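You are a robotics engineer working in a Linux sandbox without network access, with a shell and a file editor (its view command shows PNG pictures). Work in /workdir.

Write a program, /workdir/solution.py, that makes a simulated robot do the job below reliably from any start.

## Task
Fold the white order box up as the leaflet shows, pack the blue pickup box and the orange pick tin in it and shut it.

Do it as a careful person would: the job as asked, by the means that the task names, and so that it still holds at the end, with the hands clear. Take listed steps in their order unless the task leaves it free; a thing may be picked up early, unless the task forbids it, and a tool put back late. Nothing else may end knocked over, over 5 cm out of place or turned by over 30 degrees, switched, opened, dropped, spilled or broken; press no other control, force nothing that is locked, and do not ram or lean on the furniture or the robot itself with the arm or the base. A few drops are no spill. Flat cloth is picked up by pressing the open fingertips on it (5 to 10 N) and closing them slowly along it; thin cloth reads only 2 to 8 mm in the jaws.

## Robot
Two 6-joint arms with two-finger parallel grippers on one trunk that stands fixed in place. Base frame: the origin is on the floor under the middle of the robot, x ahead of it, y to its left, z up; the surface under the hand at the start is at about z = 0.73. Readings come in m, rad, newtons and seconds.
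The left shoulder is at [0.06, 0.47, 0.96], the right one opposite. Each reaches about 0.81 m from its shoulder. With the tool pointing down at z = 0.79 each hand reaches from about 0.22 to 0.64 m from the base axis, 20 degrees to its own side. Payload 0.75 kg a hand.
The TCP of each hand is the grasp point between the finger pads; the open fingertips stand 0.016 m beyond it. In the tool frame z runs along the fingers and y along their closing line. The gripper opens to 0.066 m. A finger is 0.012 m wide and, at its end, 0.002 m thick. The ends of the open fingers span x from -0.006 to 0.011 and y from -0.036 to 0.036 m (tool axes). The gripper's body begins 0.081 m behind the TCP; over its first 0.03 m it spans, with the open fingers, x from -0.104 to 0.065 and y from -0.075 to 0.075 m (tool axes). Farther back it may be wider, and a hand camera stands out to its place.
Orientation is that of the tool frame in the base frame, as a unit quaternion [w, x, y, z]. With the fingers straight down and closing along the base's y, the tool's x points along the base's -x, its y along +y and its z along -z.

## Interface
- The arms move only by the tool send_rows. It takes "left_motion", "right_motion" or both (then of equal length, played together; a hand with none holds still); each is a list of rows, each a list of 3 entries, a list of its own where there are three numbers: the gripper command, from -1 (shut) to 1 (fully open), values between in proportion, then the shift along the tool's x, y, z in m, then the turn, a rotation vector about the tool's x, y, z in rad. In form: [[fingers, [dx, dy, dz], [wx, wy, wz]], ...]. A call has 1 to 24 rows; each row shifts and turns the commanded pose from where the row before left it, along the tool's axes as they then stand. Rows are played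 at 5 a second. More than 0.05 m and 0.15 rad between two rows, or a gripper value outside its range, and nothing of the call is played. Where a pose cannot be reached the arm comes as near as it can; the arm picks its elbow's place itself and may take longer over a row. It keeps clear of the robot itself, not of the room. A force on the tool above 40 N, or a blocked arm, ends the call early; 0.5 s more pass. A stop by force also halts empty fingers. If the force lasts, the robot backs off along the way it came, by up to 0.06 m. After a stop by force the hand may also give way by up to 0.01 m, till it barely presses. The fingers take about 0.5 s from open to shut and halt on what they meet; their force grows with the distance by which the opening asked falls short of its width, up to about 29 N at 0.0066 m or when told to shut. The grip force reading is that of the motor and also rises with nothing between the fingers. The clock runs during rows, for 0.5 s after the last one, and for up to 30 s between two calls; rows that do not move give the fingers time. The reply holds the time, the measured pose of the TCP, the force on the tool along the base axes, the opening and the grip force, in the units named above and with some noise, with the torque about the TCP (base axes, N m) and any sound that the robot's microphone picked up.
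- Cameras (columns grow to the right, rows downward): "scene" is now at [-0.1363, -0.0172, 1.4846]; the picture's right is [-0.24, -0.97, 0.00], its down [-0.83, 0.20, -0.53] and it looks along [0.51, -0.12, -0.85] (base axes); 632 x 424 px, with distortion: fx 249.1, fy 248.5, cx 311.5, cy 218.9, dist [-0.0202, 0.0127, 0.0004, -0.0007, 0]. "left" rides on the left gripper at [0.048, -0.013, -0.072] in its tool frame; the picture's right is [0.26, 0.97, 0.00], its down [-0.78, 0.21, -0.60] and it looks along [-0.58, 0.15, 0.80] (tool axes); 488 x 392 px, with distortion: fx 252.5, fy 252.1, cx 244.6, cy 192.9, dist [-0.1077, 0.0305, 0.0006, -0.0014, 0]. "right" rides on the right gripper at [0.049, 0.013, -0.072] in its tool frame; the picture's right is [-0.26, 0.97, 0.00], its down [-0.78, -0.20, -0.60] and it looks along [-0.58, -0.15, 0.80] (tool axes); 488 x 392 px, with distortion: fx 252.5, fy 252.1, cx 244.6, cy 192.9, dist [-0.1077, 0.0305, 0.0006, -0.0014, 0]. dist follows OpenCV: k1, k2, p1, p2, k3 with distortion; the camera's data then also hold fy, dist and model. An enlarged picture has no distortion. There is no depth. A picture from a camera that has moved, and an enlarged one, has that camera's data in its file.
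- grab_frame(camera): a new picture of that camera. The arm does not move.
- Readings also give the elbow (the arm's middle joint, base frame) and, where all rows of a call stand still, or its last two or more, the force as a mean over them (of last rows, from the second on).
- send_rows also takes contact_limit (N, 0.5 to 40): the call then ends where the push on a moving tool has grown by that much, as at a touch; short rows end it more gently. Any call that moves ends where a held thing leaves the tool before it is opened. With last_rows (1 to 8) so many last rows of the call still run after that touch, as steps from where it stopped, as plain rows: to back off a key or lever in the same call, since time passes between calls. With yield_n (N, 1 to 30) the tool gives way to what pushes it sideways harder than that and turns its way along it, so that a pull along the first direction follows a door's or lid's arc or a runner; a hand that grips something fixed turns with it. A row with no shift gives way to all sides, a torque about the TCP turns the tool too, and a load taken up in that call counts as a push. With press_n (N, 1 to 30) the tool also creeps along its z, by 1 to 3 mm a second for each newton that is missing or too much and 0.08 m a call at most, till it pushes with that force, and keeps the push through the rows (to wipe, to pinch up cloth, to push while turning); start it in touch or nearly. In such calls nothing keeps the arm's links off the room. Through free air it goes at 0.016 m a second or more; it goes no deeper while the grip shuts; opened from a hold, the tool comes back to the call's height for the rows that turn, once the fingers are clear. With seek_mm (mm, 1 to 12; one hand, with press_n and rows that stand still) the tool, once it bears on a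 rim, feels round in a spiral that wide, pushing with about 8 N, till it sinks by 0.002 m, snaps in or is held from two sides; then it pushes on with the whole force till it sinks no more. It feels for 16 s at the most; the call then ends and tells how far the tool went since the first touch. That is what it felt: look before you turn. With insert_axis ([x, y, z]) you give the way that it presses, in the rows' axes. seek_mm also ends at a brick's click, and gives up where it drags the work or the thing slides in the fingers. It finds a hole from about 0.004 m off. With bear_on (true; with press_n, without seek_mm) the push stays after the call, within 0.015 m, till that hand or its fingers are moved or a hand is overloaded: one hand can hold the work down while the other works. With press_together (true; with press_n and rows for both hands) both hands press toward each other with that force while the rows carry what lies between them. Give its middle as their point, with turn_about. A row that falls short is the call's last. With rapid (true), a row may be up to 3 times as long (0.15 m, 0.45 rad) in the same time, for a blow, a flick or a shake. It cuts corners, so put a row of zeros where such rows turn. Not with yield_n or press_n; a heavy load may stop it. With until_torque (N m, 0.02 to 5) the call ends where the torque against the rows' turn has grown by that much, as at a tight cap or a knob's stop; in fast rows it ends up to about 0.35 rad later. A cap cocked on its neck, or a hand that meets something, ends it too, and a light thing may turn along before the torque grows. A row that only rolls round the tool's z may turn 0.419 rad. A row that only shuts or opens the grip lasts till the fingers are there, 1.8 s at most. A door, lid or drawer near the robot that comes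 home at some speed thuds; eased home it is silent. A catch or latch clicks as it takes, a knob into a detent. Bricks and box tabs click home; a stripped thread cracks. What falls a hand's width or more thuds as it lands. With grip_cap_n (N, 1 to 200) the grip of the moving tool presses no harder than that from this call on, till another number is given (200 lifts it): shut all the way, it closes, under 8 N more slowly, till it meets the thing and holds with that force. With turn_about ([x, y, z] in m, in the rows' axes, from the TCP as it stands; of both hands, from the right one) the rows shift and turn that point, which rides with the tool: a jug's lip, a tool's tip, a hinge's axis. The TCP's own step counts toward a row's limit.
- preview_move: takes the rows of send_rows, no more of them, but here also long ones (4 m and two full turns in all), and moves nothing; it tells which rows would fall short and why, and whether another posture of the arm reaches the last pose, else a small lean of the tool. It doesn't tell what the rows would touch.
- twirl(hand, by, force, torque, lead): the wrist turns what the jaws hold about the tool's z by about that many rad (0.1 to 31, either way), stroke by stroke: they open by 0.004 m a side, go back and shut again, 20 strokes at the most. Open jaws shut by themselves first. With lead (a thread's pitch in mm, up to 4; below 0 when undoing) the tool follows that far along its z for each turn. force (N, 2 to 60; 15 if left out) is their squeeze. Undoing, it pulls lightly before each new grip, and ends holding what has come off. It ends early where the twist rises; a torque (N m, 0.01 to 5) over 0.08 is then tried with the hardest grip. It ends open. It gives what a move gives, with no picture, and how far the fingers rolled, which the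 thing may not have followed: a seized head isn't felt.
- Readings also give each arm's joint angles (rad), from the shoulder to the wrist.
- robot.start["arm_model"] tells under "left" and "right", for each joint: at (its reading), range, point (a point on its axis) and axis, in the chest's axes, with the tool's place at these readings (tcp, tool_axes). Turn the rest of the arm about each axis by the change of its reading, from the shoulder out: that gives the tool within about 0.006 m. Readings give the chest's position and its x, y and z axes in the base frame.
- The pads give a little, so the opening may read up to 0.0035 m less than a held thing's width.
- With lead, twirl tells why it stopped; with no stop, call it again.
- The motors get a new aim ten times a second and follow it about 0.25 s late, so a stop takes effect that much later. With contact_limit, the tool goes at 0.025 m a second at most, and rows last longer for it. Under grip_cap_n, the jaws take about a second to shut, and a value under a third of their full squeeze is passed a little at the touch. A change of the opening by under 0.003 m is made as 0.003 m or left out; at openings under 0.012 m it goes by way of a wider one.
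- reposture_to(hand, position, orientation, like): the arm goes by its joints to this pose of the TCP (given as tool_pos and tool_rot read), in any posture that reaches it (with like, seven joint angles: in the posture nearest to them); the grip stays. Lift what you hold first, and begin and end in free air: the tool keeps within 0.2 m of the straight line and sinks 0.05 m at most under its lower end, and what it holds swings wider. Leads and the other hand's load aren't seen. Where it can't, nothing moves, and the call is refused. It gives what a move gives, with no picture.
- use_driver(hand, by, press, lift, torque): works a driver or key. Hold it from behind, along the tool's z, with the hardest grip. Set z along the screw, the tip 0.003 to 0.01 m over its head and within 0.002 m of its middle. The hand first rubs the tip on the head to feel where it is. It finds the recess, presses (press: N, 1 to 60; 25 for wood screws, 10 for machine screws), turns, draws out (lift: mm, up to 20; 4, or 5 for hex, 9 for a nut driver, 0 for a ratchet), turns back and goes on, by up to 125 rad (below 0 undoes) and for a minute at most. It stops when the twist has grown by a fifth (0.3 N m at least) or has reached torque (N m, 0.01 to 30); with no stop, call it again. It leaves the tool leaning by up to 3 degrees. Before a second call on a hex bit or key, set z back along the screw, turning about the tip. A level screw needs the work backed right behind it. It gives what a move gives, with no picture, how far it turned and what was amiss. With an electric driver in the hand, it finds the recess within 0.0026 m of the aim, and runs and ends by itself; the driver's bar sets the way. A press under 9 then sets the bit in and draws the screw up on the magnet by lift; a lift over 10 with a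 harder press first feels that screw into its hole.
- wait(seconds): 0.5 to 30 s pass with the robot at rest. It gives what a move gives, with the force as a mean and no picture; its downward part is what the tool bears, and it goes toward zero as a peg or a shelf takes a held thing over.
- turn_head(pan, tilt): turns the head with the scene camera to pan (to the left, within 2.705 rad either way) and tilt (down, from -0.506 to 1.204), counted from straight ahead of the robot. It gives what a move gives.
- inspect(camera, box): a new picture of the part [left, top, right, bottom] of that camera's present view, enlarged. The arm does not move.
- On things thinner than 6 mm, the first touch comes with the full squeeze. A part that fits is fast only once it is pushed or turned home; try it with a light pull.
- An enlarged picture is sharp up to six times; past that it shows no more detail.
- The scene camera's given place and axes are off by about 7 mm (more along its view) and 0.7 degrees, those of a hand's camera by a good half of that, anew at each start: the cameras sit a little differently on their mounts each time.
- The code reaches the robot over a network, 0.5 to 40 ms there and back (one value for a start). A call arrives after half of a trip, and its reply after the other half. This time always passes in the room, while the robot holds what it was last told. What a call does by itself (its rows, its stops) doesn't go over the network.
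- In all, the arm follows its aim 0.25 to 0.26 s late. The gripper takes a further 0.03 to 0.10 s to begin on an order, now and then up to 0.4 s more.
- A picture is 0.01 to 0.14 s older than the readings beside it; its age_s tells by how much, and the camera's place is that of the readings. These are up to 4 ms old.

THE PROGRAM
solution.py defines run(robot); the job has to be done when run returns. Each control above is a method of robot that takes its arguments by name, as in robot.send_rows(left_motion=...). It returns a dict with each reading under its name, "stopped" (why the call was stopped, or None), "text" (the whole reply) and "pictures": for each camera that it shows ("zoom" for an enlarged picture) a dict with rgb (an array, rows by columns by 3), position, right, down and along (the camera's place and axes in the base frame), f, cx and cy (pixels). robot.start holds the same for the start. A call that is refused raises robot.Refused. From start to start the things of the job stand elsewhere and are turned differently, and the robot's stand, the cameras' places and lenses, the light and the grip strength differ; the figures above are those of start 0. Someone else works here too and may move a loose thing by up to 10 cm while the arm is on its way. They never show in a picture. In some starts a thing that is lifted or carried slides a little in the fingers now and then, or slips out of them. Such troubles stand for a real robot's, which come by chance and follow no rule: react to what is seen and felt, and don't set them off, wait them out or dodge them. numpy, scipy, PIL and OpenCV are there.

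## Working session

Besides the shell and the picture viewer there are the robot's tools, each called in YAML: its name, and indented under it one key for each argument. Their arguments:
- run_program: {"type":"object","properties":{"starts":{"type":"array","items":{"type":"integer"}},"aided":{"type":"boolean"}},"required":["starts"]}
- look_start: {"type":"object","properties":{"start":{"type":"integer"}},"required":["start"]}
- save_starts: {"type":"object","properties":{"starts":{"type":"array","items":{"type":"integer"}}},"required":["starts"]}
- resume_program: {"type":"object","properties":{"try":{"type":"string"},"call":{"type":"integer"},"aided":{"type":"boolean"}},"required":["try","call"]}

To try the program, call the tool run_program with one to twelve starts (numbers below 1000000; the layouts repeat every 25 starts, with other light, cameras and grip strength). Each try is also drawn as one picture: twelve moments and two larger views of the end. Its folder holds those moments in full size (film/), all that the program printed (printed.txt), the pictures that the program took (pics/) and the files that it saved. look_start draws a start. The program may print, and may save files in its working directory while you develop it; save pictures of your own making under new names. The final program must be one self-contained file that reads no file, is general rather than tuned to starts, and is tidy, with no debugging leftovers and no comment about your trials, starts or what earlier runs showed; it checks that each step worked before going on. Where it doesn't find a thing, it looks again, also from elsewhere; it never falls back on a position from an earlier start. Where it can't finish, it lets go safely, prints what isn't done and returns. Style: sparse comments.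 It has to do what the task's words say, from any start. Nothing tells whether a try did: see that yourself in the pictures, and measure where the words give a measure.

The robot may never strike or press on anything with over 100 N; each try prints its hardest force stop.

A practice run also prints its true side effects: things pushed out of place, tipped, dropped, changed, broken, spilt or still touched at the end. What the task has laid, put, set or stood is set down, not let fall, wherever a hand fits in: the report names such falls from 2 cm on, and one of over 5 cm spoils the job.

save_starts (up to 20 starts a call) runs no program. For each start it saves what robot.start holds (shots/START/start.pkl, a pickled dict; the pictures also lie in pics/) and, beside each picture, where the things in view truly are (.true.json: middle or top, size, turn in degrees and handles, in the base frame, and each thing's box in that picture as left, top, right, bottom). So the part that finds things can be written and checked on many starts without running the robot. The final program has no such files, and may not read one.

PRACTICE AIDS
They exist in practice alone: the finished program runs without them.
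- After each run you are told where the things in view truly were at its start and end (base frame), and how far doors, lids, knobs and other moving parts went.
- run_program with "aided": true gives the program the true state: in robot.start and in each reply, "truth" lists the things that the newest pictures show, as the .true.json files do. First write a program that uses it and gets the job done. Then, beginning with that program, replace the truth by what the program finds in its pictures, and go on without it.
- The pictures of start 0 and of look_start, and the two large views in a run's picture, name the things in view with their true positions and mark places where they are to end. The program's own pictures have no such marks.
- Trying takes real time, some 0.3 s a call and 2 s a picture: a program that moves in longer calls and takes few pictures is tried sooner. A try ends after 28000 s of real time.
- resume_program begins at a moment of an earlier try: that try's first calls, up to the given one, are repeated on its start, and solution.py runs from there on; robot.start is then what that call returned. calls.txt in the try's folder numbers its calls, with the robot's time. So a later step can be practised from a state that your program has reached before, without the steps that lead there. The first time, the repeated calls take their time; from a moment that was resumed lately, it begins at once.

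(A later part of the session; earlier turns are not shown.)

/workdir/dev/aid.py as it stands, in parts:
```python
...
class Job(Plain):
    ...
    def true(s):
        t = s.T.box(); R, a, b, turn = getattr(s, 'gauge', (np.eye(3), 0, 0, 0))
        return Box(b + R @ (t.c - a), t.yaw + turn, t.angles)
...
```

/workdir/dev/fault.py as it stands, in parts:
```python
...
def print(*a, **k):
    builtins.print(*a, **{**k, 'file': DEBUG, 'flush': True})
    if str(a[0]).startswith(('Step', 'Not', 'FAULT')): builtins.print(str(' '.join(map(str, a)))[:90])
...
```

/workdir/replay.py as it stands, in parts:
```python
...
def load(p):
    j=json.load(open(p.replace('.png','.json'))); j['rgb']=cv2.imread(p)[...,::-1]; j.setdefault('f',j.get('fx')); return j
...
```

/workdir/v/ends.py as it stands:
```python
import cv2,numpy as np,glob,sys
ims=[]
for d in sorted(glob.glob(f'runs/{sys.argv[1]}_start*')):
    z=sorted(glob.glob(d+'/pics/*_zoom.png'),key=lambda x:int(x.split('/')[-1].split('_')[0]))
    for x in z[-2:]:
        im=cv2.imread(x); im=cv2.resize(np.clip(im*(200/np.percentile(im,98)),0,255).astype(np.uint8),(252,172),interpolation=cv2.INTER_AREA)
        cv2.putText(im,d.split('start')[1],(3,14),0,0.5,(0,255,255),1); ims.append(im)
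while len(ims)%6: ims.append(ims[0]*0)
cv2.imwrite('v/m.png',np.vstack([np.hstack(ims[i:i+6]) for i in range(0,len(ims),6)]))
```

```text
truly, at the end (base frame, m): white order box middle [0.37, 0.024, 0.731], turned -9.0 degrees; white order box wall top middle [0.355, -0.068, 0.782], turned to 86.3 degrees (shut 90.0, open 0.0); white order box front wall middle [0.355, -0.071, 0.757], turned to 89.4 degrees (shut 90.0, open 0.0); white order box left front ear middle [0.294, -0.058, 0.757], turned to 89.6 degrees (shut 90.0, open 0.0); white order box inner wall middle [0.356, -0.064, 0.757], turned to 92.9 degrees (shut 90.0, open 0.0); white order box lid flap middle [0.357, -0.06, 0.754], turned to 85.4 degrees (shut 90.0, open 0.0); order board middle [0.522, -0.308, 0.734], turned 7.0 degrees; white order box lid middle [0.371, 0.031, 0.778], turned to 94.4 degrees (shut 90.0, open 0.0); white order box left side middle [0.28, 0.039, 0.757], turned to 89.6 degrees (shut 90.0, open 0.0); white order box left lid wing middle [0.289, 0.042, 0.759], turned to 102.8 degrees (shut 90.0, open 0.0); white order box right lid wing middle [0.453, 0.016, 0.759], turned to 102.6 degrees (shut 90.0, open 0.0); white order box right side middle [0.461, 0.01, 0.757], turned to 89.6 degrees (shut 90.0, open 0.0); white order box back wall middle [0.386, 0.121, 0.757], turned to 87.7 degrees (shut 90.0, open 0.0)
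truly, parts that move: white order box left side turns from 90 (shut) to 0 (open) degrees: 0 at the start, 0 to 141.2 on the way, 89.6 at the end; white order box left back ear turns from 90 (shut) to 0 (open) degrees: 0 at the start, -12.6 to 167.4 on the way, 89.6 at the end; white order box back wall turns from 90 (shut) to 0 (open) degrees: -0 at the start, -3.6 to 90.5 on the way, 87.7 at the end; white order box left front ear turns from 90 (shut) to 0 (open) degrees: -0 at the start, -12.6 to 164.1 on the way, 89.6 at the end; white order box front wall turns from 90 (shut) to 0 (open) degrees: -0 at the start, -0 to 90.6 on the way, 89.4 at the end; white order box inner wall turns from 90 (shut) to 0 (open) degrees: 0 at the start, 0 to 110.5 on the way, 92.9 at the end; white order box wall top turns from 90 (shut) to 0 (open) degrees: -0 at the start, -0.1 to 98.4 on the way, 86.3 at the end; white order box right side turns from 90 (shut) to 0 (open) degrees: 0 at the start, 0 to 134.4 on the way, 89.6 at the end

start 172: the program ran to its end; ended at 931 s after 881 calls; force stops 0; side effects: none; picture: runs/097_start172/film.png
truly, at the start (base frame, m): white order box middle [0.467, 0.078, 0.731], turned -15.0 degrees; blue pickup box middle [0.374, -0.303, 0.749], turned 64.0 degrees; white order box inside top [0.468, 0.08, 0.733], turned -15.0 degrees; orange pick tin middle [0.451, -0.345, 0.747], turned 56.0 degrees; white order box left side middle [0.355, 0.109, 0.731], turned to 0.0 degrees (shut 90.0, open 0.0); white order box left front ear middle [0.322, -0.009, 0.731], turned to -0.0 degrees (shut 90.0, open 0.0); white order box left back ear middle [0.387, 0.226, 0.731], turned to 0.0 degrees (shut 90.0, open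 0.0); white order box front wall middle [0.435, -0.039, 0.731], turned to -0.0 degrees (shut 90.0, open 0.0); white order box wall top middle [0.427, -0.067, 0.731], turned to -0.0 degrees (shut 90.0, open 0.0); white order box back wall middle [0.5, 0.195, 0.731], turned to -0.0 degrees (shut 90.0, open 0.0); white order box inner wall middle [0.42, -0.094, 0.731], turned to 0.0 degrees (shut 90.0, open 0.0); order board middle [0.411, -0.323, 0.734], turned 61.0 degrees; white order box right side middle [0.58, 0.047, 0.731], turned to 0.0 degrees (shut 90.0, open 0.0); white order box right front ear middle [0.547, -0.071, 0.731], turned to -0.0 degrees (shut 90.0, open 0.0); white order box left lid wing middle [0.429, 0.339, 0.731], turned to 0.0 degrees (shut 90.0, open 0.0); white order box right back ear middle [0.612, 0.164, 0.731], turned to 0.0 degrees (shut 90.0, open 0.0)
truly, at the end (base frame, m): white order box middle [0.366, 0.018, 0.731], turned -8.0 degrees; order board middle [0.411, -0.323, 0.734], turned 61.0 degrees; white order box wall top middle [0.354, -0.074, 0.782], turned to 88.5 degrees (shut 90.0, open 0.0); white order box front wall middle [0.353, -0.078, 0.757], turned to 89.4 degrees (shut 90.0, open 0.0); white order box inner wall middle [0.354, -0.071, 0.757], turned to 90.7 degrees (shut 90.0, open 0.0); white order box lid flap middle [0.355, -0.066, 0.754], turned to 85.4 degrees (shut 90.0, open 0.0); white order box lid middle [0.367, 0.025, 0.778], turned to 94.4 degrees (shut 90.0, open 0.0); white order box left side middle [0.275, 0.03, 0.757], turned to 89.6 degrees (shut 90.0, open 0.0); white order box left lid wing middle [0.285, 0.034, 0.759], turned to 102.7 degrees (shut 90.0, open 0.0); white order box right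 lid wing middle [0.449, 0.012, 0.759], turned to 102.6 degrees (shut 90.0, open 0.0); white order box right side middle [0.457, 0.006, 0.757], turned to 89.6 degrees (shut 90.0, open 0.0); white order box back wall middle [0.379, 0.115, 0.757], turned to 87.7 degrees (shut 90.0, open 0.0)
truly, parts that move: white order box left side turns from 90 (shut) to 0 (open) degrees: 0 at the start, 0 to 142.2 on the way, 89.6 at the end; white order box left front ear turns from 90 (shut) to 0 (open) degrees: -0 at the start, -16 to 165.9 on the way, 89.6 at the end; white order box left back ear turns from 90 (shut) to 0 (open) degrees: 0 at the start, -16 to 166.8 on the way, 89.5 at the end; white order box front wall turns from 90 (shut) to 0 (open) degrees: -0 at the start, -0 to 90.5 on the way, 89.4 at the end; white order box wall top turns from 90 (shut) to 0 (open) degrees: -0 at the start, -0.1 to 98.2 on the way, 88.5 at the end; white order box back wall turns from 90 (shut) to 0 (open) degrees: -0 at the start, -3.8 to 90.5 on the way, 87.7 at the end; white order box inner wall turns from 90 (shut) to 0 (open) degrees: 0 at the start, 0 to 110.3 on the way, 90.7 at the end; white order box right side turns from 90 (shut) to 0 (open) degrees: 0 at the start, 0 to 134.7 on the way, 89.6 at the end
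```

```bash
cd /workdir; python v/ends.py 097; cmp solution.py runs/097_start172/solution.py && echo same; grep -H . runs/097_start*/printed.txt; grep -h "leaflet" -A3 shots/11/pics/*.true.json | head -30; python - <<'E'
import json,glob
for f in glob.glob('shots/11/pics/*.true.json'):
    for t in json.load(open(f))['things']:
        if 'leaflet' in t['name']: print(f,{k:v for k,v in t.items() if k in('centre','yaw','middle','turn')})
E
```

```text
same
```

View /workdir/v/m.png

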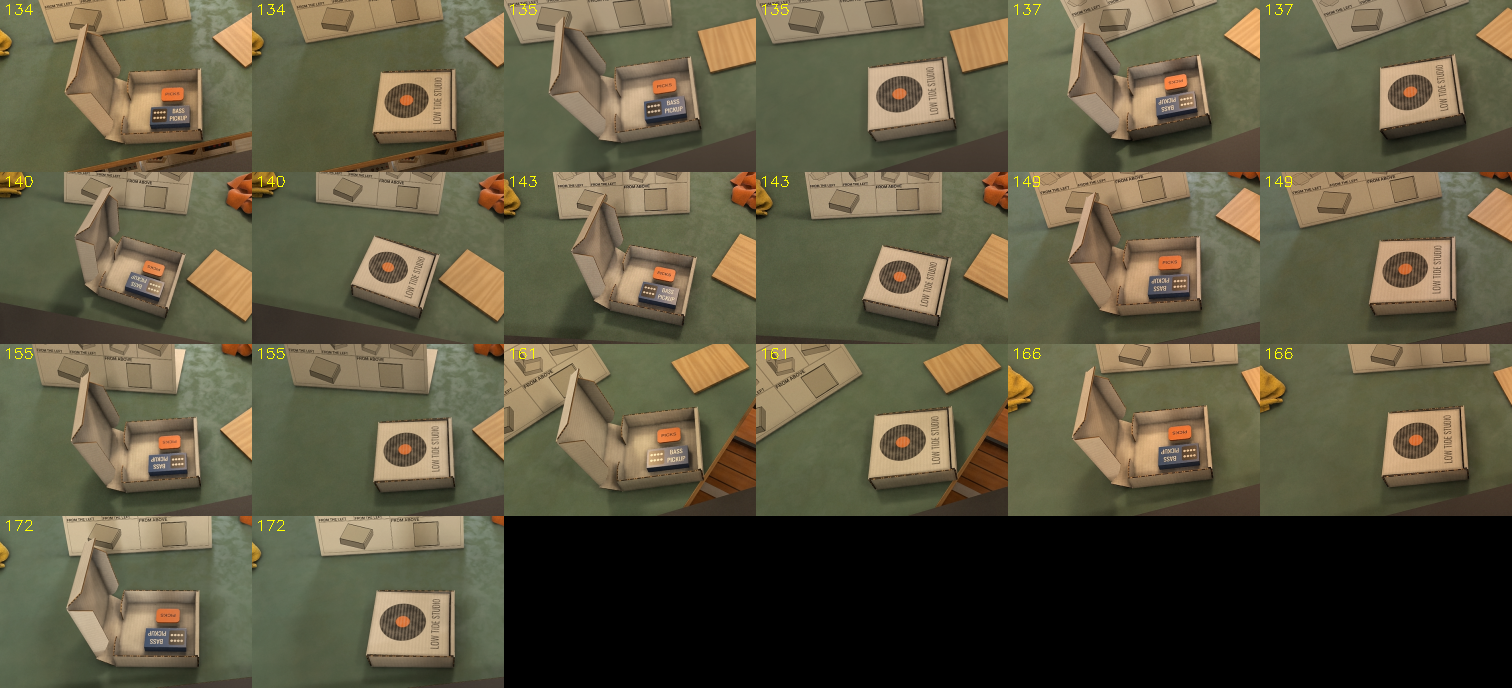

